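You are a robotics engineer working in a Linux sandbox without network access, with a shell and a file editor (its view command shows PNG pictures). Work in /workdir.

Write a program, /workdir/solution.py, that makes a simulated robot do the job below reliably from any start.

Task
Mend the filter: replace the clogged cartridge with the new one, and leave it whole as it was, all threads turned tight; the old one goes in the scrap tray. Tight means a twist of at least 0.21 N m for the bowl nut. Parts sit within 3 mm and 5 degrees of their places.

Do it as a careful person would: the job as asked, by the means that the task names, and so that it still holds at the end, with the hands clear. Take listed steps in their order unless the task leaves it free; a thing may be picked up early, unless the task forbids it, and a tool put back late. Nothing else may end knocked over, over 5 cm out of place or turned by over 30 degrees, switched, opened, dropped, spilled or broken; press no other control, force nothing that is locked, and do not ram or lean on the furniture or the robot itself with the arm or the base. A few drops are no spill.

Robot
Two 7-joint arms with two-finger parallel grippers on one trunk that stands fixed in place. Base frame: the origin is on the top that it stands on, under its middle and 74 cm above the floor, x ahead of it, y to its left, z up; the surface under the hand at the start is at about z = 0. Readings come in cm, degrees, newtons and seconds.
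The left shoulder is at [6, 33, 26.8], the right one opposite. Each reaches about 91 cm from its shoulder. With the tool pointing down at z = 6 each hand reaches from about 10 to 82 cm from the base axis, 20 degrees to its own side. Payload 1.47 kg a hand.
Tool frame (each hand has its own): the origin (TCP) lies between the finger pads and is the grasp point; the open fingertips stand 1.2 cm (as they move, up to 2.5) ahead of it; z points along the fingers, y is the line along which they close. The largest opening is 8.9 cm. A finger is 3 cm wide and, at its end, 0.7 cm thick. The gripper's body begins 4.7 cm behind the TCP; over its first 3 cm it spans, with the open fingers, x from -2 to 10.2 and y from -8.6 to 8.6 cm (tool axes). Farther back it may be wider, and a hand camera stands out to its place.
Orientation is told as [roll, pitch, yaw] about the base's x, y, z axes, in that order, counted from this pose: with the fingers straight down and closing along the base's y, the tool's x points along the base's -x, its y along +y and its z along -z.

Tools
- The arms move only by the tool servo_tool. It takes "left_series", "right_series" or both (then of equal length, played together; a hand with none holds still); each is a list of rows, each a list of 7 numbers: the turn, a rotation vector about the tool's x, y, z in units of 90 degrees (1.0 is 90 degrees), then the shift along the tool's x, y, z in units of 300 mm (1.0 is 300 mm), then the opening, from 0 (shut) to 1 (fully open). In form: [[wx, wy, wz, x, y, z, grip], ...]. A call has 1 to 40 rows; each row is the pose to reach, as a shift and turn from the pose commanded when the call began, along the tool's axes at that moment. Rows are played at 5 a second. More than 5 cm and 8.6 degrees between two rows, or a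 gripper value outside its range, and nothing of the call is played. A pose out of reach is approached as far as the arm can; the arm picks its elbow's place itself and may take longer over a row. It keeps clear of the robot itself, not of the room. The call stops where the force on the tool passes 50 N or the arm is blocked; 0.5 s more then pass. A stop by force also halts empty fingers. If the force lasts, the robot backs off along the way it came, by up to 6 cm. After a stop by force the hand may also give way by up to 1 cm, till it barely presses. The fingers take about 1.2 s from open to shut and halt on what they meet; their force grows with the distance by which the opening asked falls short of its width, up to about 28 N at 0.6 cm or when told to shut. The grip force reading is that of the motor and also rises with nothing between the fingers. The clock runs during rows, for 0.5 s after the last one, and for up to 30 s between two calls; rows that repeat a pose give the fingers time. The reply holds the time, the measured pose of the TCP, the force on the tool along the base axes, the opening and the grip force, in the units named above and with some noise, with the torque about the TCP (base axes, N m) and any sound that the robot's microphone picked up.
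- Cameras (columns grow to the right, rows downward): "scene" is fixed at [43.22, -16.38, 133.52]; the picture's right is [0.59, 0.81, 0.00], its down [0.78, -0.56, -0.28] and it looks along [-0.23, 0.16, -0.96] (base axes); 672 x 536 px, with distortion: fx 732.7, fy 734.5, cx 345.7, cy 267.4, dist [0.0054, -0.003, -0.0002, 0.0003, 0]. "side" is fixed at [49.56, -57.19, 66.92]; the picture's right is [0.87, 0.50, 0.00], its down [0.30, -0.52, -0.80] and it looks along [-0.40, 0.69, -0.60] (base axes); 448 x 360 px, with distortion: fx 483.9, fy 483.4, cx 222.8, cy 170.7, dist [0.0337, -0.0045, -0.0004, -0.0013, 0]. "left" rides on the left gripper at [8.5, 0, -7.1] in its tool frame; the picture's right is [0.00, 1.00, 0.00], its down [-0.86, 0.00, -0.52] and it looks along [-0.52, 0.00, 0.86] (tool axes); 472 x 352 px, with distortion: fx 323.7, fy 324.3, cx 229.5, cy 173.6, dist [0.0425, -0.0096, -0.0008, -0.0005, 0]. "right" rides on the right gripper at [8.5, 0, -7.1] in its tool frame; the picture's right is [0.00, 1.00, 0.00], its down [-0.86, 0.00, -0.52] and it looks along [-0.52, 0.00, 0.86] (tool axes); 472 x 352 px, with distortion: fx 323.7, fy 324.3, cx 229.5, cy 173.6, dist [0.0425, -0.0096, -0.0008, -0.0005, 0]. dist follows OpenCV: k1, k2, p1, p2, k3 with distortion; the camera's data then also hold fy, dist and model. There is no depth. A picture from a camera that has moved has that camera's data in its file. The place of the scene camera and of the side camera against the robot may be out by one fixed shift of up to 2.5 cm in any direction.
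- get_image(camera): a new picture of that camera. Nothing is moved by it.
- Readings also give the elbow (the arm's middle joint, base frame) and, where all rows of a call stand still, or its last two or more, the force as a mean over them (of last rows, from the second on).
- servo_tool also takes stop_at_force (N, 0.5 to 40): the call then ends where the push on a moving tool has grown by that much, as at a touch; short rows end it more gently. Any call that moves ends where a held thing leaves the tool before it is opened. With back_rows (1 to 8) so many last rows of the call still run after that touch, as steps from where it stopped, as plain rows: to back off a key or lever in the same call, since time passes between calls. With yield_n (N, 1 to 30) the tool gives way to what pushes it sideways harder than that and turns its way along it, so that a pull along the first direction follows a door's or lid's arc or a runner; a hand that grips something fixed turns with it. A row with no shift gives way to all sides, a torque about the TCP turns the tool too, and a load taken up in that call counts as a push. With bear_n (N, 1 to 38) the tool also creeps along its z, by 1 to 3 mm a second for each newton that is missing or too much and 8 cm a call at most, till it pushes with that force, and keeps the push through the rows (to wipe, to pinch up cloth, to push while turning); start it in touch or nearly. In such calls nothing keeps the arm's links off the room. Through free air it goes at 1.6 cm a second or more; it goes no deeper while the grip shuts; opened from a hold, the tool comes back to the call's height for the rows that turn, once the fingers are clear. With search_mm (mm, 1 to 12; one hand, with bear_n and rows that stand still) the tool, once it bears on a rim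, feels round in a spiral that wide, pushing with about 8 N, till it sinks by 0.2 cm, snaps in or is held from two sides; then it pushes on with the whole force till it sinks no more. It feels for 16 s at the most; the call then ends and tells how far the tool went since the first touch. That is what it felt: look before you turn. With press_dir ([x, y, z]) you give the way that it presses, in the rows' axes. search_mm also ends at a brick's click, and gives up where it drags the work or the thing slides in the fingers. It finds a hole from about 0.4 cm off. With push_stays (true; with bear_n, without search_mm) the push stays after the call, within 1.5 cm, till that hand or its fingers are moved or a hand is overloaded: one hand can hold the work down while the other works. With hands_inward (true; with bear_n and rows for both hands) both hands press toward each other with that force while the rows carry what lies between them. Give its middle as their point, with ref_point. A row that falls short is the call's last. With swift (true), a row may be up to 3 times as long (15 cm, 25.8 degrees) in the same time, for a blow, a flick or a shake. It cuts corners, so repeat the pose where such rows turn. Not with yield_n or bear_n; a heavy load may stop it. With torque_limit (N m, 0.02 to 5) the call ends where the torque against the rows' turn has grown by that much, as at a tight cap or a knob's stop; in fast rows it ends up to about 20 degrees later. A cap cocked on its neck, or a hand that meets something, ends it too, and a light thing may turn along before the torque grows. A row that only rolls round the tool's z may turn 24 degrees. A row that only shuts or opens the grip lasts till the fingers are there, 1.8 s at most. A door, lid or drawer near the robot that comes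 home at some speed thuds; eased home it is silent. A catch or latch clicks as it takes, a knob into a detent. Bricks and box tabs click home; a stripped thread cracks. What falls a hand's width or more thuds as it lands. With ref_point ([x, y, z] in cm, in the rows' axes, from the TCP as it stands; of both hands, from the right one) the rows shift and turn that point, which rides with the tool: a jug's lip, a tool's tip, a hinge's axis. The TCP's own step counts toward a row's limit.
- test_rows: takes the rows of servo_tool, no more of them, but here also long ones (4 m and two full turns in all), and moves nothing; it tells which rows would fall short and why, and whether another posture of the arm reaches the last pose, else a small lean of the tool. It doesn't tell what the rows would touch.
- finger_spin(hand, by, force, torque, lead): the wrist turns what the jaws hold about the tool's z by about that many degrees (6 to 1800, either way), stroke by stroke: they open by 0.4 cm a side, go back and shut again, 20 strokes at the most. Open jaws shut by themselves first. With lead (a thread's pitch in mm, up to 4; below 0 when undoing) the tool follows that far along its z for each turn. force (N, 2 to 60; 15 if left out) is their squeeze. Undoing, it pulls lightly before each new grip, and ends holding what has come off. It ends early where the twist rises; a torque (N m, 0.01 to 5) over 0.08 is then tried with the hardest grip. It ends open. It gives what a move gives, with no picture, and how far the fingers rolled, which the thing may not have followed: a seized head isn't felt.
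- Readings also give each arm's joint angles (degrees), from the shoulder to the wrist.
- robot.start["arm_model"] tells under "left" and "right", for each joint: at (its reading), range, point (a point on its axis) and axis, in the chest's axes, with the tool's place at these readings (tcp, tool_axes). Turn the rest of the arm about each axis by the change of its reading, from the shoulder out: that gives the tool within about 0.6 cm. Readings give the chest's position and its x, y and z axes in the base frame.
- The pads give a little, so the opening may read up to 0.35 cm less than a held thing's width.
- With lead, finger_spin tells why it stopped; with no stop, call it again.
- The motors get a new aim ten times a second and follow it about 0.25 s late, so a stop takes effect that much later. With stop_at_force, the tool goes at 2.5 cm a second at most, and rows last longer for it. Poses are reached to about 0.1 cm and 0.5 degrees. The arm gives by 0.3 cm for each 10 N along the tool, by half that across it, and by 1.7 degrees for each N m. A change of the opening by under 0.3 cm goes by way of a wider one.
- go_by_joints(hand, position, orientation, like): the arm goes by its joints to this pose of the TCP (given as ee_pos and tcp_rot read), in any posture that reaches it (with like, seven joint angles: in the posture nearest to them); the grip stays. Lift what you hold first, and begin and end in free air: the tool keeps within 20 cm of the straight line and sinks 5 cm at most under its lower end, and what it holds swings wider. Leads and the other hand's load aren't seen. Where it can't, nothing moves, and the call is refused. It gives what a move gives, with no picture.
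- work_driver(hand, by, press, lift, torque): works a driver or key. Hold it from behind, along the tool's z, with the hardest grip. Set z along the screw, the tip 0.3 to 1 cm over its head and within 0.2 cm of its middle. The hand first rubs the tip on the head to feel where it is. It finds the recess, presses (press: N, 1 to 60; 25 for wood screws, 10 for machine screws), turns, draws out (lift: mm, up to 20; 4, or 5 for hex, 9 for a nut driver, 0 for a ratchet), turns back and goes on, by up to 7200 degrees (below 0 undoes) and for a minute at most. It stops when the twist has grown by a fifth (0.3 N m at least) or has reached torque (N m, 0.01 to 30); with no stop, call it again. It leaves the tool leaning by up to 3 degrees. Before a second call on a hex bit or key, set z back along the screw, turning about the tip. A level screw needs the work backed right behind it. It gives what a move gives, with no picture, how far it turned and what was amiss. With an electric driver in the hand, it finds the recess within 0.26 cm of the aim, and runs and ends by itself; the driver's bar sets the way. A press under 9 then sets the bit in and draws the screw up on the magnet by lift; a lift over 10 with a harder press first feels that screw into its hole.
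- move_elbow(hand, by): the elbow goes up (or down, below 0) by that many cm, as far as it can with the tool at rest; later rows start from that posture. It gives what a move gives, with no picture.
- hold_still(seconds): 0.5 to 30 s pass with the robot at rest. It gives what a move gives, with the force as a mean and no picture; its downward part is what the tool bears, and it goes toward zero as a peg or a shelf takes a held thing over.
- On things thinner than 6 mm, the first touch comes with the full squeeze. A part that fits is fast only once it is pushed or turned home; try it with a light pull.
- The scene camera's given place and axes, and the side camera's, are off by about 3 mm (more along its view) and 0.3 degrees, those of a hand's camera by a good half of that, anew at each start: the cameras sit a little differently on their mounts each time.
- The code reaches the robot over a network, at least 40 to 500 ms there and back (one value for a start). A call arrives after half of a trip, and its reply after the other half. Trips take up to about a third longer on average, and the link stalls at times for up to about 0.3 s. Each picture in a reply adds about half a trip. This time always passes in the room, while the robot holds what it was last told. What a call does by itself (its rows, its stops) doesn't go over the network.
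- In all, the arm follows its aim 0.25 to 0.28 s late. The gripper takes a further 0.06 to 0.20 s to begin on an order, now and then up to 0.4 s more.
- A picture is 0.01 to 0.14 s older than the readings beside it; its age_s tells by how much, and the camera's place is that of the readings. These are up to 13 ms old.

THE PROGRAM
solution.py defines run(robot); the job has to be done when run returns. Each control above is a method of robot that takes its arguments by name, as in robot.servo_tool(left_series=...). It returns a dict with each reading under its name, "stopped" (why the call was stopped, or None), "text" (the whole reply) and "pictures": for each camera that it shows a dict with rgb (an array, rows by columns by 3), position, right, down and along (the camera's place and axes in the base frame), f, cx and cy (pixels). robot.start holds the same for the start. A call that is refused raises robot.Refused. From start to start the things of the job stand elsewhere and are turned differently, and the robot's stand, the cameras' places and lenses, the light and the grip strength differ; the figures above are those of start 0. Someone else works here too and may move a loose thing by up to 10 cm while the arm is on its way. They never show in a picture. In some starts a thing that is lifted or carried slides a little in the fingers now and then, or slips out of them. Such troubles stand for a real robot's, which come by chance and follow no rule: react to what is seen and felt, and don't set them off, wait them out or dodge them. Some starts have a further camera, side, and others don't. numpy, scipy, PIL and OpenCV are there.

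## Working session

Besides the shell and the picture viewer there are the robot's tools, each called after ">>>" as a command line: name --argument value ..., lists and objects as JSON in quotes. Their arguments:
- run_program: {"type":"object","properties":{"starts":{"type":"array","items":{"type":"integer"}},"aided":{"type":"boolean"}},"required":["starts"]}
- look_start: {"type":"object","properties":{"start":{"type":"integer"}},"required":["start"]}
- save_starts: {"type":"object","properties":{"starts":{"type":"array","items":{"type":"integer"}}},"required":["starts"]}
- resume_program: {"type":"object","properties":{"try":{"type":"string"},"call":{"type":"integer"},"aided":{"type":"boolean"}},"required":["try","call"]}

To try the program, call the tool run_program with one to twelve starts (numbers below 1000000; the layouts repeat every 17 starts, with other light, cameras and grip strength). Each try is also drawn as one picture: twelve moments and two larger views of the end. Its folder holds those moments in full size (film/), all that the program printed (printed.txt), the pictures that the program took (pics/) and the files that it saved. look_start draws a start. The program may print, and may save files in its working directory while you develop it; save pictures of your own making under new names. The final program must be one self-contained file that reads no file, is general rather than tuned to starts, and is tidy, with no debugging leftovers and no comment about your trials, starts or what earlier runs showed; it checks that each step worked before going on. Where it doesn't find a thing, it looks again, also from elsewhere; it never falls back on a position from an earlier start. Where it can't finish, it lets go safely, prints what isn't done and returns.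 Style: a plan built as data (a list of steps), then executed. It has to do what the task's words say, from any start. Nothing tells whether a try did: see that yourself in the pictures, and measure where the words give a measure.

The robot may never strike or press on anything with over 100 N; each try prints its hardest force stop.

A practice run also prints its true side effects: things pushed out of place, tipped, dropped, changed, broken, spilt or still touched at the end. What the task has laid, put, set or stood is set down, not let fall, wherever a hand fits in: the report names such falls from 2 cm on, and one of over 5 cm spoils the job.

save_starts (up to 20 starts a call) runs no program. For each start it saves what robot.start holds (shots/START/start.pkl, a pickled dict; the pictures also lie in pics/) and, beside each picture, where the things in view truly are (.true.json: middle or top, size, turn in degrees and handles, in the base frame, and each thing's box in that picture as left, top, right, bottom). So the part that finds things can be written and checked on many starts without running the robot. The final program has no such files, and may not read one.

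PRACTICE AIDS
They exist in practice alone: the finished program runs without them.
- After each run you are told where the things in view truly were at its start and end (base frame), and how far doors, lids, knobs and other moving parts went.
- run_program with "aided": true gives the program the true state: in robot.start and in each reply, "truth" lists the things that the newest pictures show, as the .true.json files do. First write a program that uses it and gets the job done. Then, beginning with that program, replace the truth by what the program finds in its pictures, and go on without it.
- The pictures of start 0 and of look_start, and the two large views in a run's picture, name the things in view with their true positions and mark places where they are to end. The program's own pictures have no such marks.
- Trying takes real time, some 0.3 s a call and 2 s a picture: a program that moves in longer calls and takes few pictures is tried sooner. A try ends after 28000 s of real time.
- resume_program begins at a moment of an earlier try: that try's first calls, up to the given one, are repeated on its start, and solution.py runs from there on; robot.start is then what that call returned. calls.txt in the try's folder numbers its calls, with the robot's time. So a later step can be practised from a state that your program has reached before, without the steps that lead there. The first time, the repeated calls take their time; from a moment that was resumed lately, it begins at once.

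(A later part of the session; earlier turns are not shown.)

```bash
cd /workdir && cat parts/20_room.py parts/40_arm.py parts/45_holds.py
```

```text
# ---------------------------------------------------------------- the things on the bench

@dataclass(frozen=True)
class Part:
    name: str
    radius: float
    height: float
    seat: float         # height of its foot when it is in the filter
    grip: float         # height of the TCP over its middle when it is held
    ends: tuple         # the signs of its axis that can be told apart
    bodies: tuple       # rings about its axis: inner and outer radius, lower and upper end, look


DARK, HOLE, RED, BRASS, PAPER, DIRT, GROUND = range(7)
RANKS = np.array([(0, 0), (-1, 0), (1, 1), (1, 0), (1, 0), (0, 0.5), (1, 0)])   # their lightness and redness


def cartridge(name, pleats):
    return Part(name, 2.0, 5.5, 4.0, 2.75, (1,), (
        (0.85, 2.0, 2.4, 2.75, DARK), (0.85, 2.0, -2.75, -2.4, DARK),
        (0, 1.9, -2.4, 2.4, pleats), (0, 0.85, -2.75, 2.75, HOLE)))


NUT = Part("bowl nut", 1.5, 1.78, 10.27, 1.9, (1, -1), (
    (1.35, 1.44, -0.28, 0.72, RED), (0.8, 1.35, -0.28, 0.89, RED),
    (0.32, 0.8, -0.89, 0.89, BRASS), (0, 0.32, -0.89, 0.89, HOLE)))
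BOWL = Part("filter bowl", 2.78, 6.27, 4.0, 3.1, (1, -1), (
    (0.39, 1.7, 3.06, 3.13, DARK), (2.83, 2.83, 1.95, 2.32, DARK), (2.83, 2.83, -2.32, -1.92, DARK)))
OLD, NEW = cartridge("clogged cartridge", DIRT), cartridge("new cartridge", PAPER)

ROD_TOP = 11.65
THREAD_START = 10.87    # height of the nut's foot where its thread begins to bite
THREAD_PITCH = 0.1
TRAY_HALF = np.array([8.5, 6.5])
TRAY_HEIGHT, TRAY_FLOOR = 3.5, 0.4
PLATE_HALF, PLATE_TOP = np.array([9.5, 5.0]), 0.4
SHEET_WIDTH, SHEET_RISE, SHEET_RUN, SHEET_DEPTH = 42.0, 26.5, 14.0, 19.3
BENCH_LOW, BENCH_HIGH = np.array([-70, -30]), np.array([70, 60])    # from the plate bolted to it


@dataclass
class Pose:
    """Where a round part is: its middle, and its axis from foot to top."""
    centre: np.ndarray
    axis: np.ndarray
    rough: bool = False     # seen only from afar

    @property
    def end(self):
        """1 where it stands upright, -1 where it stands on its top, 0 where it lies."""
        return int(np.sign(self.axis[2])) * (abs(self.axis[2]) > 0.7)

    def turn_from(self, other):
        """By how much a lying part is turned on the bench, whichever end is ahead."""
        return 0.0 if self.end else (bearing(self.axis) - bearing(other.axis) + 90) % 180 - 90

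    def resembles(self, other, part):
        signs = [1] if len(part.ends) > 1 else [1, -1]
        turned = min(angle_between(sign * self.axis, other.axis) for sign in signs)
        return turned < 12 and norm(self.centre - other.centre) < 1.2

    def carried(self, pos, rot):
        return Pose(pos + rot @ self.centre, rot @ self.axis)

    def seen_from(self, pos, rot):
        return Pose(rot.T @ (self.centre - pos), rot.T @ self.axis)


@dataclass
class Site:
    """A place and a direction on the bench top."""
    origin: np.ndarray
    yaw: float

    def to_base(self, points):
        return self.origin + np.asarray(points, float) @ about("z", self.yaw).T

    def to_local(self, points):
        return (points - self.origin) @ about("z", self.yaw)

    def covers(self, points, half):
        return (np.abs(self.to_local(points)[..., :2]) < half).all(-1)

    def box(self, centre, half, lean=0.0, rounding=0.0):
        return Solid(self.to_base(centre), about("z", self.yaw) @ about("x", lean), np.array(half), rounding)


@dataclass
class Solid:
    """A box that is grown and rounded about its z; with no width it is a cylinder."""
    centre: np.ndarray
    rot: np.ndarray
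    half: np.ndarray
    rounding: float

    def gaps(self, points):
        d = np.abs((points - self.centre) @ self.rot) - self.half
        side = norm(np.maximum(d[..., :2], 0), axis=-1) + np.minimum(d[..., :2].max(-1), 0) - self.rounding
        inside = np.minimum(np.maximum(side, d[..., 2]), 0)
        return np.hypot(np.maximum(side, 0), np.maximum(d[..., 2], 0)) + inside


class Room:
    """What has been seen of the bench."""

    def __init__(self):
        self.plate = self.tray = self.leaflet = None
        self.fitted = {NUT, BOWL, OLD}
        self.loose = {}     # part: its pose on the bench
        self.lost = {}      # part: the place where it was last known

    def place_of(self, part):
        return Pose(at_height(self.plate.origin, part.seat + part.height / 2), UP)

    def standing(self, part, spot, end=1):
        return Pose(at_height(spot, self.floor_at(spot) + part.height / 2), end * UP)

    def lying(self, part, spot, yaw):
        return Pose(at_height(spot, self.floor_at(spot) + part.radius), heading(yaw))

    def places(self):
        return [site.origin for site in (self.plate, self.tray) if site] + [pose.centre for pose in self.loose.values()]

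    def floor_at(self, points):
        floor = np.zeros(np.shape(points)[:-1])
        for site, half, z in ((self.tray, TRAY_HALF, TRAY_FLOOR), (self.plate, PLATE_HALF, PLATE_TOP)):
            if site:
                floor = np.where(site.covers(points, half), z, floor)
        return floor

    def edge_gap(self, points):
        local = self.plate.to_local(points)[..., :2]
        return np.minimum(local - BENCH_LOW, BENCH_HIGH - local).min(-1)

    def solids(self, ignore=None):
        solids, poses = [], dict(self.loose)
        if self.plate:
            poses.update({part: self.place_of(part) for part in self.fitted})
            solids += [self.plate.box((0, 0, 0), (*PLATE_HALF, PLATE_TOP)),
                       self.plate.box((0, 0, 2.35), (0, 0, 2.35), rounding=3.4),
                       self.plate.box((0, 0, 1.6), (8.2, 0.9, 1.6)),
                       self.plate.box((0, 0, ROD_TOP / 2), (0, 0, ROD_TOP / 2), rounding=0.3)]
        if self.tray:
            solids += [self.plate.box((0, BENCH_HIGH[1] + 20, 0), (200, 20, 200))]
            x, y, z = *TRAY_HALF, TRAY_HEIGHT / 2
            solids += [self.tray.box((s * (x - 0.2), 0, z), (0.2, y, z)) for s in (-1, 1)]
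            solids += [self.tray.box((0, s * (y - 0.2), z), (x, 0.2, z)) for s in (-1, 1)]
        if self.leaflet:
            wide = SHEET_WIDTH / 2 + 1
            solids += [self.leaflet.box((0, SHEET_RUN / 2, SHEET_RISE / 2),
                                        (wide, np.hypot(SHEET_RUN, SHEET_RISE) / 2 + 1.5, 1),
                                        lean=bearing((SHEET_RUN, SHEET_RISE))),
                       self.leaflet.box((0, SHEET_DEPTH - 5, 10), (wide, 5, 10)),
                       self.leaflet.box((0, SHEET_DEPTH / 2, 0), (wide, SHEET_DEPTH / 2, 1))]
        return solids + [Solid(pose.centre, tipping(UP, pose.axis), np.array([0, 0, part.height / 2]), part.radius)
                         for part, pose in poses.items() if part != ignore]

    def gaps(self, points, ignore=None):
        gaps = np.full(np.shape(points)[:-1], 99.0)
        for solid in self.solids(ignore):
            gaps = np.minimum(gaps, solid.gaps(points))
        return gaps

    def hides(self, point, eye, ignore=None):
        sight = point + np.outer(np.arange(1, min(norm(eye - point), 50), 0.7), unit(eye - point))
        return self.gaps(sight, ignore).min() < -0.45

    def shift(self, by):
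        for site in filter(None, (self.plate, self.tray, self.leaflet)):
            site.origin = site.origin + by
        for pose in self.loose.values():
            pose.centre = pose.centre + by * pose.rough


# ---------------------------------------------------------------- planning and moving an arm

# Gaps are told for: the robot to itself, the arm to the room, the hand to things, the hand to the top.
LEAST_GAPS = np.array([1.6, 1.5, 0.0, -0.3])
TRAVEL_GAPS = np.array([3.3, 3.0, 2.0, 7.0])
EASY_GAPS = np.array([4.5, 4.5, 2.0, -0.3])
LONGEST_SWING = np.array([30, 30, 30, 30, 30, 30, 90])


@dataclass
class Stance:
    """A way of the arm to pass through a few tool poses that lie close together."""
    cost: float
    poses: list
    joints: np.ndarray


class Link:
    """The line to the robot, with its latest readings."""

    def __init__(self, robot):
        self.robot, self.reading = robot, dict(robot.start)

    def call(self, control, **arguments):
        try:
            reply = getattr(self.robot, control)(**arguments)
        except self.robot.Refused as refusal:
            raise Refusal(f"{control} was refused: {refusal}") from None
        self.reading.update(reply)
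        return reply

    def read(self, side, name):
        return np.array(self.reading[f"{side}_{name}"], float)

    def tool(self, side):
        turn = Rotation.from_euler("xyz", self.read(side, "tcp_rot"), degrees=True)
        return self.read(side, "ee_pos"), turn.as_matrix() @ DOWNWARD

    def spheres(self, side):
        centres, radii, _ = body_spheres(side, self.read(side, "joint angles"), self.read(side, "grip_width"))
        return np.c_[centres[0], radii]


class Arm:
    def __init__(self, link, room, side):
        self.link, self.room, self.side = link, room, side
        self.other_side = SIDES[1 - SIDES.index(side)]
        self.aim = self.pos, self.rot
        self.opening = min(self.width, FULL_OPENING)
        self.held = self.hold = None    # the part in the fingers, and its pose in the tool's frame
        self.span = 0.0                 # the opening at which it was gripped
        self.dead_ends = []             # postures that it could not get to
        self.random = np.random.default_rng(0)

    pos = property(lambda self: self.link.read(self.side, "ee_pos"))
    rot = property(lambda self: self.link.tool(self.side)[1])
    joints = property(lambda self: self.link.read(self.side, "joint angles"))
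    width = property(lambda self: float(self.link.read(self.side, "grip_width")))
    twist = property(lambda self: self.link.read(self.side, "ft_torque")[2])

    def load(self):
        """Spheres round the held part, in the tool's frame."""
        if not self.held:
            return []
        reach = max(self.held.height / 2 - 0.8 * self.held.radius, 0)
        return [(*(self.hold.centre + s * reach * self.hold.axis), 1.1 * self.held.radius) for s in (-1, 1)]

    def pose_for(self, rest):
        """The tool's pose, turned the least from its aim, that gives the held part this pose."""
        rot = self.aim[1]
        rot = tipping(rot @ self.hold.axis, rest.axis) @ rot
        return rest.centre - rot @ self.hold.centre, rot

    def gaps(self, joints, width, load=(), ignore=None, alone=False):
        """The four gaps of each posture; alone counts only the column of the other arm."""
        centres, radii, links = body_spheres(self.side, joints, width, load)
        other = self.link.spheres(self.other_side)
        other = np.vstack([other[:(BODY_LINK < 2).sum()] if alone else other, MAST])
        own = own_gap(centres, radii, links)
        centres, radii, hand = centres[:, links >= 2], radii[links >= 2], links[links >= 2] == TOOL
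        room, top = self.room.gaps(centres, ignore) - radii, centres[..., 2] - radii
        return np.column_stack([np.minimum(own, sphere_gaps(centres, radii, other).min(1) + 0.5),
                                np.minimum(room, top)[:, ~hand].min(1),
                                room[:, hand].min(1), top[:, hand].min(1)])

    def stance(self, choices, width, ignore=None, spin=0):
        """The easiest of the choices (lists of tool poses), with room to roll both ways by spin; or None."""
        if not choices:
            return None
        joints = np.concatenate([np.stack([postures(self.side, *pose) for pose in poses], 1) for poses in choices])
        choice = np.repeat(np.arange(len(choices)), len(joints) // len(choices))
        if spin:
            rolls = np.outer(np.linspace(-spin, spin, 6), np.eye(7)[6])
            joints = np.concatenate([joints, joints[:, -1:] + rolls], 1)
        slack = joint_slack(joints).min(1)
        fit = (slack > 6).all(1) & (np.ptp(joints[..., :6], axis=1) < 90).all(1)
        joints, choice, slack = joints[fit], choice[fit], slack[fit]
        if not len(joints):
            return None
        elbow_axis = link_frames(self.side, joints[:, -1])[0][:, 3, 2, 1]
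        cost = (4 * elbow_axis ** 2 + 1.5 * (1 - np.cos(np.radians(joints[:, -1, [2, 4]]))).sum(1)
                + (np.maximum(1 - slack / [30, 25, 30, 15, 30, 25, 70], 0) ** 2).sum(1) * 4
                + norm(joints[:, 0] - self.joints, axis=1) / 250)
        for dead_end in self.dead_ends:
            cost += 5 * (np.abs(joints[:, 0] - dead_end).max(1) < 30)
        best = None
        for batch in np.array_split(np.argsort(cost), 1 + len(cost) // 50):
            if best and cost[batch[0]] >= best.cost:
                break
            gaps = self.gaps(joints[batch].reshape(-1, 7), width, (), ignore, alone=True)
            gaps = gaps.reshape(len(batch), -1, 4).min(1)
            total = cost[batch] + np.maximum(EASY_GAPS - gaps, 0) ** 2 @ [0.6, 0.2, 1.0, 0]
            total[(gaps < LEAST_GAPS).any(1)] = np.inf
            k = total.argmin()
            if total[k] < (best.cost if best else np.inf):
                best = Stance(total[k], choices[choice[batch[k]]], joints[batch[k]])
        return best

    def waypoints(self, start, goal):
        """Postures for a route to pass through: over its ends, between them, and scattered."""
        rng, nodes = self.random, []
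        for share in (0, 0.25, 0.5, 0.75, 1):
            between = start + share * (goal - start)
            pos, rot = tool_pose(self.side, between)
            outward = unit(at_height(pos - SHOULDER * MIRROR[self.side], 0))
            for rise in (0, 3, 6, 10, 15, 21, 28, 36):
                for out in (0, 6, 14):
                    found = postures(self.side, pos + rise * UP + out * outward, rot, 5)
                    away = np.nan_to_num(norm(found - between, axis=1), nan=np.inf)
                    if away.min() < np.inf and rise + out:
                        nodes += [np.r_[found[away.argmin(), :6], roll] for roll in {start[6], goal[6], between[6]}]
        for spread in (15, 30, 50):
            nodes += list(start + rng.random((120, 7)) * (goal - start) + rng.normal(0, spread, (120, 7)))
        nodes = np.vstack(nodes + [end + rng.normal(0, 14, (40, 7)) for end in (start, goal)])
        return nodes[(joint_slack(nodes) > 5).all(1)]

    def route(self, goal, care=1.0):
        """Postures that lead to the goal along clear straight lines in joint space; or None."""
        start, load = self.joints, self.load()
        ends = np.array([start, goal])
        end_gaps = self.gaps(ends, self.width, load)
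        upright = max(2 * (1 - care), link_frames(self.side, ends)[0][:, TOOL, 2, 2].max() + 0.15)

        def clear(joints):
            away = cdist(joints, ends, "chebyshev")[..., None]
            need = np.minimum(care * TRAVEL_GAPS, (end_gaps - 0.4 + 0.03 * care * away).min(1))
            level = link_frames(self.side, joints)[0][:, TOOL, 2, 2] < upright
            return (self.gaps(joints, self.width, load) >= need).all(1) & level

        def passable(a, b):
            line = np.linspace(a, b, 3 + int(np.abs(b - a).max() / 2))
            return clear(line[2::5]).all() and clear(line).all()

        if passable(start, goal):
            return [start, goal]
        nodes = self.waypoints(start, goal)
        nodes = np.vstack([ends, nodes[clear(nodes)]])
        lengths = cdist(nodes, nodes, w=[1, 1.5, 0.7, 1, 0.5, 0.5, 0.2])
        queue, parent = [(0.0, 0.0, 0, 0)], {}
        for _ in range(20000):
            if not queue or 1 in parent:
                break
            _, length, node, before = heapq.heappop(queue)
            if node in parent or (node and not passable(nodes[before], nodes[node])):
                continue
            parent[node] = before
            for k in set(range(len(nodes))) - set(parent):
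                so_far = length + lengths[node, k] + 5
                heapq.heappush(queue, (so_far + 1.3 * lengths[k, 1], so_far, k, node))
        if 1 not in parent:
            return None
        path = [1]
        while path[-1]:
            path.append(parent[path[-1]])
        return list(nodes[path[::-1]])

    def follow(self, path):
        """Goes along a route in short pieces, which leave the robot no room for detours of its own."""
        for start, goal in zip(path, path[1:]):
            stops = np.linspace(start, goal, 2 + int((np.abs(goal - start) / LONGEST_SWING).max()))
            for a, b in zip(stops, stops[1:]):
                self.swing(a, b)

    def swing(self, start, goal):
        pos, rot = tool_pose(self.side, goal)
        angles = Rotation.from_matrix(rot @ DOWNWARD).as_euler("xyz", degrees=True)
        try:
            stopped = self.moved(self.link.call("go_by_joints", hand=self.side, position=pos.tolist(),
                                                orientation=angles.tolist(), like=goal.tolist()), pos, rot)
        except Refusal:
            if np.abs(goal - start).max() > 8:
                return self.follow([start, (start + goal) / 2, goal])
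            stopped = self.line(pos, rot)
        if stopped:
            raise Setback(f"the {self.side} arm was stopped on its way")

    def moved(self, reply, pos, rot):
        """Keeps track of the aim and the held part after a move; tells whether it was stopped."""
        short = "out of reach" in reply["text"]
        self.aim = (self.pos, self.rot) if reply["stopped"] or short else (pos, rot)
        if self.held and (self.width < self.span - 0.5 or self.link.read(self.side, "finger_force") < 5):
            part, self.held = self.held, None
            self.room.fitted.discard(part)
            self.room.lost[part] = self.pos + self.rot @ self.hold.centre
            raise Setback(f"the {part.name} slipped out of the fingers")
        if short and norm(self.pos - pos) > 0.3:
            raise Setback(f"the {self.side} arm fell short")
        return bool(reply["stopped"])

    def play(self, poses, **options):
        """Plays tool poses (position, rotation, opening) as rows; tells whether they were stopped."""
        pos, rot = self.aim
        rows = [[*(Rotation.from_matrix(rot.T @ r).as_rotvec(degrees=True) / 90).tolist(),
                 *(rot.T @ (p - pos) / 30).tolist(), float(opening / FULL_OPENING)] for p, r, opening in poses]
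        reply = self.link.call("servo_tool", **{f"{self.side}_series": rows}, **options)
        self.opening = poses[-1][2]
        return self.moved(reply, *poses[-1][:2])

    def line(self, pos, rot=None, step=2.0, turn=6.0, **options):
        """Moves the tool straight to a pose, by so much a row; tells whether it was stopped."""
        start, start_rot = self.aim
        swing = Rotation.from_matrix(start_rot.T @ (start_rot if rot is None else rot)).as_rotvec()
        count = int(np.clip(np.ceil(max(norm(pos - start) / step, np.degrees(norm(swing)) / turn)), 1, 40))
        return self.play([(start + (pos - start) * share, start_rot @ Rotation.from_rotvec(swing * share).as_matrix(),
                           self.opening) for share in np.arange(1, count + 1) / count], **options)

    def shift(self, by, **options):
        return self.line(self.aim[0] + by, **options)

    def feel_in(self):
        """Lets a held part that stands on the rod's tip feel round for its hole."""
        self.play([(*self.aim, self.opening)] * 3, search_mm=4, bear_n=6)
        self.aim = self.pos, self.aim[1]

    def open_to(self, opening):
        if opening:
            self.held = None
        self.play([(*self.aim, opening)])


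# ---------------------------------------------------------------- ways to hold a part

LEANS = np.array(sorted(range(-35, 61, 5), key=abs))    # of the tool from upright; above 0 its camera rises
FINGER_WIDTH = 3.0
HOVER = 7.0
CAMERA, CAMERA_VIEW = np.array([8.5, 0, -7.1]), np.array([-0.52, 0, 0.86])


def leaning(yaw, lean):
    return pointing_down(yaw) @ about("y", lean)


def square_hold(part, end=1):
    return Pose(part.grip * UP, -end * UP)


def flat_hold(part):
    return Pose((fingertip(2 * part.radius) - 1) * UP, heading(0))


def endwise_hold(part):
    return Pose((fingertip(part.height) - 0.6) * UP, heading(90))


def slanted_hold(part, lean, end=1):
    """A hold in which the fingers stay over the top both when the part stands and when it lies."""
    sine, cosine = np.abs(heading(lean)[1::-1])
    inset = np.clip((part.height / 2 - 0.6) / sine, FINGER_WIDTH - (part.radius - 0.2) / cosine, FINGER_WIDTH / 2)
    entry = np.array([np.sign(lean) * (inset - FINGER_WIDTH / 2), 0, fingertip(2 * part.radius)])
    upward = about("y", -lean) @ -UP
    return Pose(entry + min(part.height / 2 - 0.25 - inset * sine, 1.2) * upward, end * upward)


def holds_for(part, pose):
    """Groups of holds for a loose part; those that bring it nearer to standing upright come first."""
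    def slanted(end, *leans):
        return [slanted_hold(part, lean, end) for lean in leans]

    if pose.end == 1:
        return [[square_hold(part)], slanted(1, 35, -30, 55)]
    if pose.end == -1:
        turning = slanted(-1, 60) if part == NUT else slanted(-1, 57, -33)
        return [turning, [square_hold(part, -1), *slanted(-1, 35, -25)]]
    moving = [[flat_hold(part)], slanted(-1, 57, -33) + [endwise_hold(part)]]
    return moving if part == OLD else [slanted(1, 57, -33), *moving]


def is_endwise(hold):
    return abs(hold.axis[1]) > 0.7


def grip_width(part, hold):
    return part.height if is_endwise(hold) else 2 * part.radius


def opening_for(part, hold=None):
    return grip_width(part, hold or square_hold(part)) + 2.1


def is_square(hold):
    return angle_between(hold.axis, -UP) < 15 and abs(hold.centre[0]) < 1.1


def tool_poses(hold, pose, step=15):
    """Poses of the tool, with the fingers closing level, that give a held part this pose."""
    rots = []
    for yaw in range(0, 360, step):
        leaned = leaning(yaw, np.array([0, 25, -25, 45]) if is_endwise(hold) else LEANS)
        cosines = (leaned @ hold.axis @ pose.axis).round(3)
        rots += [*leaned[cosines >= max(cosines.max(), heading(12)[0])][:4 if is_endwise(hold) else 1]]
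    rots = [tipping(rot @ hold.axis, pose.axis) @ rot for rot in rots]
    return [(pose.centre - rot @ hold.centre, rot) for rot in rots]


def reaching(poses):
    """Choices for a stance that takes a part: drawn back and raised, lifted, and at one of the poses."""
    return [[(at_height(pos - HOVER * rot[:, 2], pos[2] + HOVER), rot), (pos + HOVER * UP, rot), (pos, rot)]
            for pos, rot in poses]


def lowering(poses):
    """Choices for a stance that puts a part down: lifted, drawn back and raised, and at one of the poses."""
    return [[lifted, back, at] for back, lifted, at in reaching(poses)]


def over_rod(part):
    """The TCP's height where a held part is well clear of the rod."""
    return ROD_TOP + 2.5 + part.height / 2 + part.grip


def along_rod(part, hold, place):
    """Choices for a stance at the filter: clear of the rod, and with the part in its place."""
    return [[(at_height(pos, over_rod(part)), rot), (pos, rot)] for pos, rot in tool_poses(hold, place, 10)]


def looking_at(point, distance):
    """Poses of the tool in which its camera looks down at a point."""
    rots = [leaning(yaw, lean) for yaw in range(0, 360, 20) for lean in (0, 30 if distance > 25 else -15)]
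    return [(point - rot @ (CAMERA + distance * CAMERA_VIEW), rot) for rot in rots]
```

```bash
cd /workdir && cat parts/35_eyes.py; cat dev/log.py dev/drop.py lg.sh sl.sh
```

```text
# ---------------------------------------------------------------- looking

CLEARLY, FAINTLY = 0.5, 0.38    # shares of a part's edges that agree with a picture


class Eyes:
    """Takes pictures, and enters in the room what they show."""

    def __init__(self, link, room):
        self.link, self.room = link, room
        pictures = link.reading["pictures"]
        self.fixed = [camera for camera in ("scene", "side") if camera in pictures]
        self.overhead = np.array(pictures["scene"]["position"])
        along = np.array(pictures["scene"]["along"])
        self.middle = self.overhead - along * self.overhead[2] / along[2]
        self.shifts = {camera: np.zeros(3) for camera in self.fixed}
        self.mounts = {side: np.zeros(6) for side in SIDES}
        self.unaligned = set(self.fixed)
        self.mistakes = []      # parts and places where a close look did not bear out a far one

    def view(self, camera):
        link = self.link
        view = View(link.call("get_image", camera=camera)["pictures"][camera])
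        robot = np.vstack([MAST[MAST[:, 2] <= 80]] + [
            link.spheres(side)[:(BODY_LINK < 5).sum() if side == camera else None] for side in SIDES])
        if camera in self.fixed:
            view.origin += self.shifts[camera]
            view.cover_spheres(robot + [0, 0, 0, 0.8])
            return view
        view.correct(self.mounts[camera])
        view.cover_spheres(robot)
        (pos, rot), width = link.tool(camera), link.read(camera, "grip_width")
        finger = np.array([(x, width / 2 + y, z) for x in (-1.55, 1.55)
                           for y, z in ((0, fingertip(width)), (0.8, fingertip(width)), (0, -4), (4, -4))])
        for flip in MIRROR.values():
            view.cover(pos + finger * flip @ rot.T)
        return view

    def survey(self, camera, load=(), enough=CLEARLY):
        """Looks for everything in one picture; load: spheres round what the camera's hand holds."""
        room, view = self.room, self.view(camera)
        for *centre, radius in load:
            pos, rot = self.link.tool(camera)
            view.cover_spheres(np.array([[*(pos + rot @ centre), 1.25 * radius]]))
        if not room.plate or camera in self.unaligned:
            self.note_plate(camera, view)
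        if room.plate and not (room.tray and camera in self.unaligned):
            self.note_tray(view)
        if room.tray:
            if not room.leaflet or camera == "scene":
                self.note_leaflet(view)
            self.note_parts(view, enough)
        return view

    def note_plate(self, camera, view):
        """Enters the filter's plate, and makes a fixed camera agree with its known place."""
        score, site = find_plate(view)
        if score > 0.52:
            self.room.plate = self.room.plate or site
            shift = self.room.plate.origin - site.origin
            if camera in self.unaligned and norm(shift) < 5:
                self.unaligned.remove(camera)
                self.shifts[camera] += shift
                view.origin += shift

    def note_tray(self, view):
        """Enters the tray. It stands to the left of the filter, which tells the plate's two ends apart."""
        room = self.room
        score, site = find_tray(view, room.plate)
        known = room.tray and likeness_at(view, tray_pattern(room.tray.to_local(view.origin), 0.5), room.tray)
        if score > max(0.6, (known or 0) + 0.04):
            if not room.tray and room.plate.to_local(site.origin)[0] > 0:
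                room.plate.yaw += 180
            room.tray = site

    def note_leaflet(self, view):
        room = self.room
        known = likeness_at(view, LEAFLET_PATTERN, room.leaflet) if room.leaflet else 0
        if known < 0.56:
            score, site = find_leaflet(view, room.plate)
            if score > 0.56 and norm(site.origin - (room.leaflet or site).origin) < 12:
                room.leaflet = site

    def note_parts(self, view, enough):
        """Follows loose parts that were moved, and looks for the lost ones."""
        room = self.room
        for part, known in list(room.loose.items()):
            if view.shows(square(known.centre, 2.5, 2.5)).all() and not room.hides(known.centre, view.origin, part):
                pose = self.spot(view, part, known.centre, 11)
                if pose and norm(pose.centre - known.centre) > 2:
                    room.loose[part] = Pose(pose.centre, pose.axis, rough=True)
        for part, place in list(room.lost.items()):
            if pose := self.spot(view, part, place, 90, enough):
                room.loose[part] = Pose(pose.centre, pose.axis, rough=True)
                del room.lost[part]

    def spot(self, view, part, near, radius, enough=CLEARLY):
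        """Looks over the bench for a part, from a place outward; at that place a faint fit will do."""
        room = self.room
        half = max(norm(view.origin - near) / 18, 1.8)
        tiles = square(at_height(near, part.radius), radius, 2 * half)
        tiles = tiles[(room.edge_gap(tiles) > -half) & view.shows(tiles[:, None] + square(0, half, half)).any(1)]
        for tile in tiles[np.argsort(norm(tiles - near, axis=1))]:
            quality, pose = self.best_about(view, part, tile, half)
            if quality > FAINTLY - 0.03:
                quality, pose = max((quality, pose), self.best_about(view, part, pose.centre, 2), key=first)
                if quality > (FAINTLY if norm(pose.centre - near) < 2 else enough):
                    return pose
        return None

    def best_about(self, view, part, tile, half):
        """The quality and the pose of the best fit about one place: standing on either end, or lying."""
        room = self.room
        found = scan(view, part, [room.standing(part, tile, end) for end in part.ends]
                     + [room.lying(part, tile, yaw) for yaw in range(0, 180 * len(part.ends), 10)], half)
        found = found[:len(part.ends)] + sorted(found[len(part.ends):], key=first)[-2:]
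        fits = [fit(view, part, pose, (0.5, 0.15, 4)) for score, pose in found if score > 0.4]
        return max((found for found in fits if self.credible(view, part, found[1])), key=first, default=(0, None))

    def credible(self, view, part, pose):
        """Tells that a part has room there, is no picture on the leaflet, and has the right colours."""
        room, far = self.room, norm(view.origin - pose.centre) > 26
        if room.gaps(pose.centre, part) < part.radius - 1.2 or room.hides(pose.centre, view.origin, part):
            return False
        if far and any(part == wrong and norm(pose.centre - place) < 2 for wrong, place in self.mistakes):
            return False
        return room.edge_gap(pose.centre) > -2 and colours_agree(view, part, pose)

    def dismiss(self, part, pose):
        """Notes that a part is not where it was thought to be."""
        self.room.lost[part] = pose.centre
        if pose.rough:
            self.mistakes.append((part, pose.centre))

    def locate(self, side, part):
        """Takes a close look at a loose part; gives its pose, or None where it is gone."""
        room = self.room
        known, view = room.loose.pop(part), self.view(side)
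        pose = self.spot(view, part, known.centre, 4)
        if not pose:
            self.dismiss(part, known)
        elif pose.end:
            room.loose[part] = pinned(view, part, pose, room.standing(part, pose.centre, pose.end))
        else:
            room.loose[part] = pinned(view, part, pose, room.lying(part, pose.centre, bearing(pose.axis)))
        return room.loose.get(part)

    def on_rod(self, side, part):
        """The height of the foot of a part that is the topmost on the rod, or None where it does not show there."""
        view, seated = self.view(side), self.room.place_of(part).centre
        quality, pose = max((fit(view, part, Pose(seated + rise * UP, UP), (0.03, 0.5, 0.5)) for rise in (0, 0.7, 1.4)),
                            key=first)
        return max(pose.centre[2] - part.height / 2, part.seat) if quality > 0.33 else None

    def in_hand(self, side, part, hold):
        """The pose of a held part in the tool's frame, or None; it can only have slid between the fingers."""
        view, tool = self.view(side), self.link.tool(side)
        expected = hold.carried(*tool)
        quality, pose = fit(view, part, expected, (0.5, 0.5, 8), 0.8)
        if quality < 0.6:
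            guesses = [Pose(hold.centre + (x, 0, z), about("y", swing) @ hold.axis).carried(*tool)
                       for x in (-0.7, 0, 0.7) for z in (0, 0.8, 1.6) for swing in (-20, 0, 20)]
            quality, pose = max((fit(view, part, guess, (0.5, 0.5, 8), 0.6) for guess in guesses), key=first)
        if quality < 0.3:
            return None
        unmoved = pinned(view, part, pose, expected)
        hold = (unmoved if norm(unmoved.centre - expected.centre) < 0.25 else pose).seen_from(*tool)
        return Pose(hold.centre * [1, 0, 1], unit(hold.axis * ([0, 1, 0] if is_endwise(hold) else [1, 0, 1])))

    def measure_nut(self, side, views):
        """Finds the filter's axis by its nut; views from several sides also give the camera's mounting error."""
        room, seen = self.room, []
        place = room.place_of(NUT)
        for view in views:
            for _, guess in scan(view, NUT, [place], 4):
                quality, pose = fit(view, NUT, guess, (1, 1, 0.1), 0.8)
                if quality > 0.6:
                    seen.append((view, view.axes @ (pose.centre - view.origin)))
        if len(seen) < 0.6 * len(views):
            raise Setback("the hand's camera does not show the bowl nut")

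        def misses(unknown):
            turn, nut, rows = Rotation.from_rotvec(unknown[3:6], degrees=True), place.centre + [*unknown[6:], 0], []
            for view, point in seen:
                expected = turn.apply(view.axes @ (nut - view.origin) - unknown[:3])
                rows += [*(unit(expected) - unit(point)) * norm(point) / 0.01, (norm(expected) - norm(point)) / 0.08]
            return np.r_[rows, unknown[:6] / [0.2, 0.2, 0.4, 0.2, 0.2, 0.2]]

        solved = least_squares(misses, np.zeros(8), loss="soft_l1").x
        shift = at_height(solved[6:], 0)
        self.mounts[side] += solved[:6]
        room.shift(shift)
        for camera in self.fixed:
            self.shifts[camera] += shift




# ---- development logging
import pickle as _pk, time as _tm, traceback as _tb
np.set_printoptions(precision=2, suppress=True, linewidth=200)
TRUTH = {}
_LOG = open("log.txt", "w", buffering=1)
import builtins as _bi
def _log(*a): _bi.print(*a, file=_LOG)
def print(*a):
    _log(*a)
    if not str(a[0]).startswith(("STEP", "   ")) and str(a) not in _SAID: _bi.print(*a); _SAID.append(str(a))
_SAID = []
_N = [0]
_call0, _run0 = Link.call, run
def _truth(reply):
    out = []
    for t in reply.get("truth") or []:
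        old = TRUTH.get(t["name"])
        if old and (old.get("centre", old.get("top")) != t.get("centre", t.get("top")) or old.get("tilt") != t.get("tilt") or old["yaw"] != t["yaw"]):
            out.append(f'{t["name"][:6]}{t.get("centre", t.get("top"))} y{t["yaw"]:.0f} t{t.get("tilt")}')
        TRUTH[t["name"]] = t
    return " ".join(out)
def _call(self, control, **kw):
    cpu = _tm.process_time() - _N[1]
    try: r = _call0(self, control, **kw)
    except Refusal as e:
        _log("REFUSED", e, np.round(kw.get("like", [])), str(kw)[:300] if control != "go_by_joints" else ""); raise
    _N[0] += 1
    tr = _truth(r)
    if control == "get_image":
        p = dict(r["pictures"][kw["camera"]]); p["rgb"] = cv2.imencode(".png", p["rgb"])[1]
        who = [f.name for f in _tb.extract_stack()[-6:-1]]
        _pk.dump(dict(pic=p, camera=kw["camera"], reading={k: v for k, v in self.reading.items() if k not in ("pictures", "arm_model", "truth")}, truth=dict(TRUTH), who=who), open(f'v{_N[0]:04d}_{kw["camera"]}.pkl', "wb"))
        _log(f'{_N[0]} {r.get("clock")} image {kw["camera"]} {tr}' + (f' cpu {cpu:.1f}' if cpu > 1 else ''))
    else:
        s = kw.get("hand") or ("left" if "left_series" in kw else "right" if "right_series" in kw else _N[2]); _N[2] = s
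        g = lambda n: r.get(f"{s}_{n}")
        ex = " | ".join(l for l in r["text"].split("\n") if not l.startswith(("left_", "right_", "chest", "head pan", "clock", "left joints", "right joints")))
        opts = {k: v for k, v in kw.items() if not k.endswith("series") and k not in ("hand", "position", "orientation", "like")}
        q = ""
        if control == "go_by_joints": q = f'q{np.round(g("joint angles")).astype(int).tolist()} dq {np.abs(np.subtract(g("joint angles"), kw["like"])).max():.0f}'
        _log(f'{_N[0]} {r.get("clock")} {control[:5]} {s[0]} {g("ee_pos")} {g("tcp_rot")} F{g("wrist_force")} T{g("ft_torque")[2]} w{g("grip_width")}/{g("finger_force")} {q} {opts or ""} {"STOP" if r["stopped"] else ""} {ex[:150]} {tr}' + (f' cpu {cpu:.1f}' if cpu > 1 else ''))
    _N[1] = _tm.process_time()
    return r
Link.call = _call
def _trace(cls, name):
    f = getattr(cls, name)
    def g(self, *a, **k):
        r = f(self, *a, **k)
        sh = lambda x: x.name[:7] if isinstance(x, Part) else x.side if isinstance(x, Arm) else f"{x.centre}{x.axis}{'r' * x.rough}" if isinstance(x, Pose) else f"{x.origin[:2]}y{x.yaw:.0f}" if isinstance(x, Site) else f"{x:.2f}" if isinstance(x, float) else "" if isinstance(x, (View, Stance)) else "(" + " ".join(map(sh, x[:4])) + ")" if isinstance(x, (list, tuple)) else str(x)
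        if name == "survey": _log("   survey", a[0], *map(sh, (self.room.tray, self.room.leaflet, *[i for i in self.room.loose.items() if i[1].rough], *self.room.lost)))
        elif name == "measure_nut": _log("   nut", self.room.plate.origin, self.mounts[a[0]])
        else: _log("  ", name, *map(sh, a[:2]), "->", sh(r))
        return r
    setattr(cls, name, g)
for _n in "survey measure_nut locate on_rod in_hand".split(): _trace(Eyes, _n)
_carry0 = carry_out
def carry_out(job, title, *a):
    _log("STEP", title); return _carry0(job, title, *a)
def run(robot):
    _N[:] = [0, _tm.process_time(), "left"]
    _truth(robot.start)
    try: _run0(robot)
    except Exception as e:
        _log(_tb.format_exc()); print("CRASH", repr(e)[:200])

_swing0 = Arm.swing
_DROP = dict(rng=None, left={})
def _swing(self, start, goal):
    _swing0(self, start, goal)
    if _DROP["rng"] is None:
        _DROP["rng"] = rng = np.random.default_rng(int(abs(self.pos.sum()) * 1000 + self.link.reading["clock"] * 10))
        _DROP["left"] = {p: int(rng.integers(1, 4)) for p in (NUT, BOWL, NEW)}; _DROP["left"][OLD] = int(rng.integers(1, 4))
    part, rng = self.held, _DROP["rng"]
    if not part or norm((self.pos - self.room.plate.origin)[:2]) < 1 and rng.random() < .5: return
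    _DROP["left"][part] -= 1
    if _DROP["left"][part]: return
    pos, rot = self.aim; ax = heading(rng.random() * 360); v = heading(rng.random() * 360) * .5; a = rng.uniform(2, 7)
    self.held = None
    try: self.play([(pos + v * k + .3 * k * UP, rot @ Rotation.from_rotvec(ax * a * k, degrees=True).as_matrix(), 0 if k < 5 else 8) for k in range(1, 7)])
    except Setback: pass
    self.open_to(8); self.line(pos, rot); self.held = part
    self.open_to(0)
Arm.swing = _swing
_find0 = Job.find
def _find(self, part):
    lost = part in self.room.lost
    _find0(self, part)
    if lost: t = TRUTH[part.name]; print("FOUND", part.name, np.round(self.room.plate.to_local(np.array(t["centre"])), 1), "tilt", t["tilt"], "seen", self.room.loose[part].end if part in self.room.loose else "rod")
Job.find = _find
_print1 = print
def print(*a): (_log if "slipped" in a[0] or "mended" in a[0] else _print1)(*a)
del PLAN[9]
#!/bin/bash
# lg.sh run start : compact log
grep -vE '^\s+(File|~|\^|raise|self\.|action|try|return|arm\.|if )|^Traceback|^$' runs/$1_start$2/log.txt | sed -E "s/stopped in row ([0-9]+) \((left|right) hand\): the (force|torque)[^;]*;[^|]*(measured one|tool got|is now[a-z ]*)?/row\1 /; s/\{'stop_at_force': ([0-9.]+)\}/sf\1/; s/, /,/g; s/ +/ /g"
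#!/bin/bash
# short log
./lg.sh $1 $2 | sed -E 's/F\[[^]]*\] T[-0-9.]+ //; s/^([0-9]+) [0-9.]+ /\1 /; s/ dq [0-9] / /; s/None image/img/; s/ cpu [0-9.]+$//' | grep -vE '^[0-9]+ img [a-z]+ *$'
```

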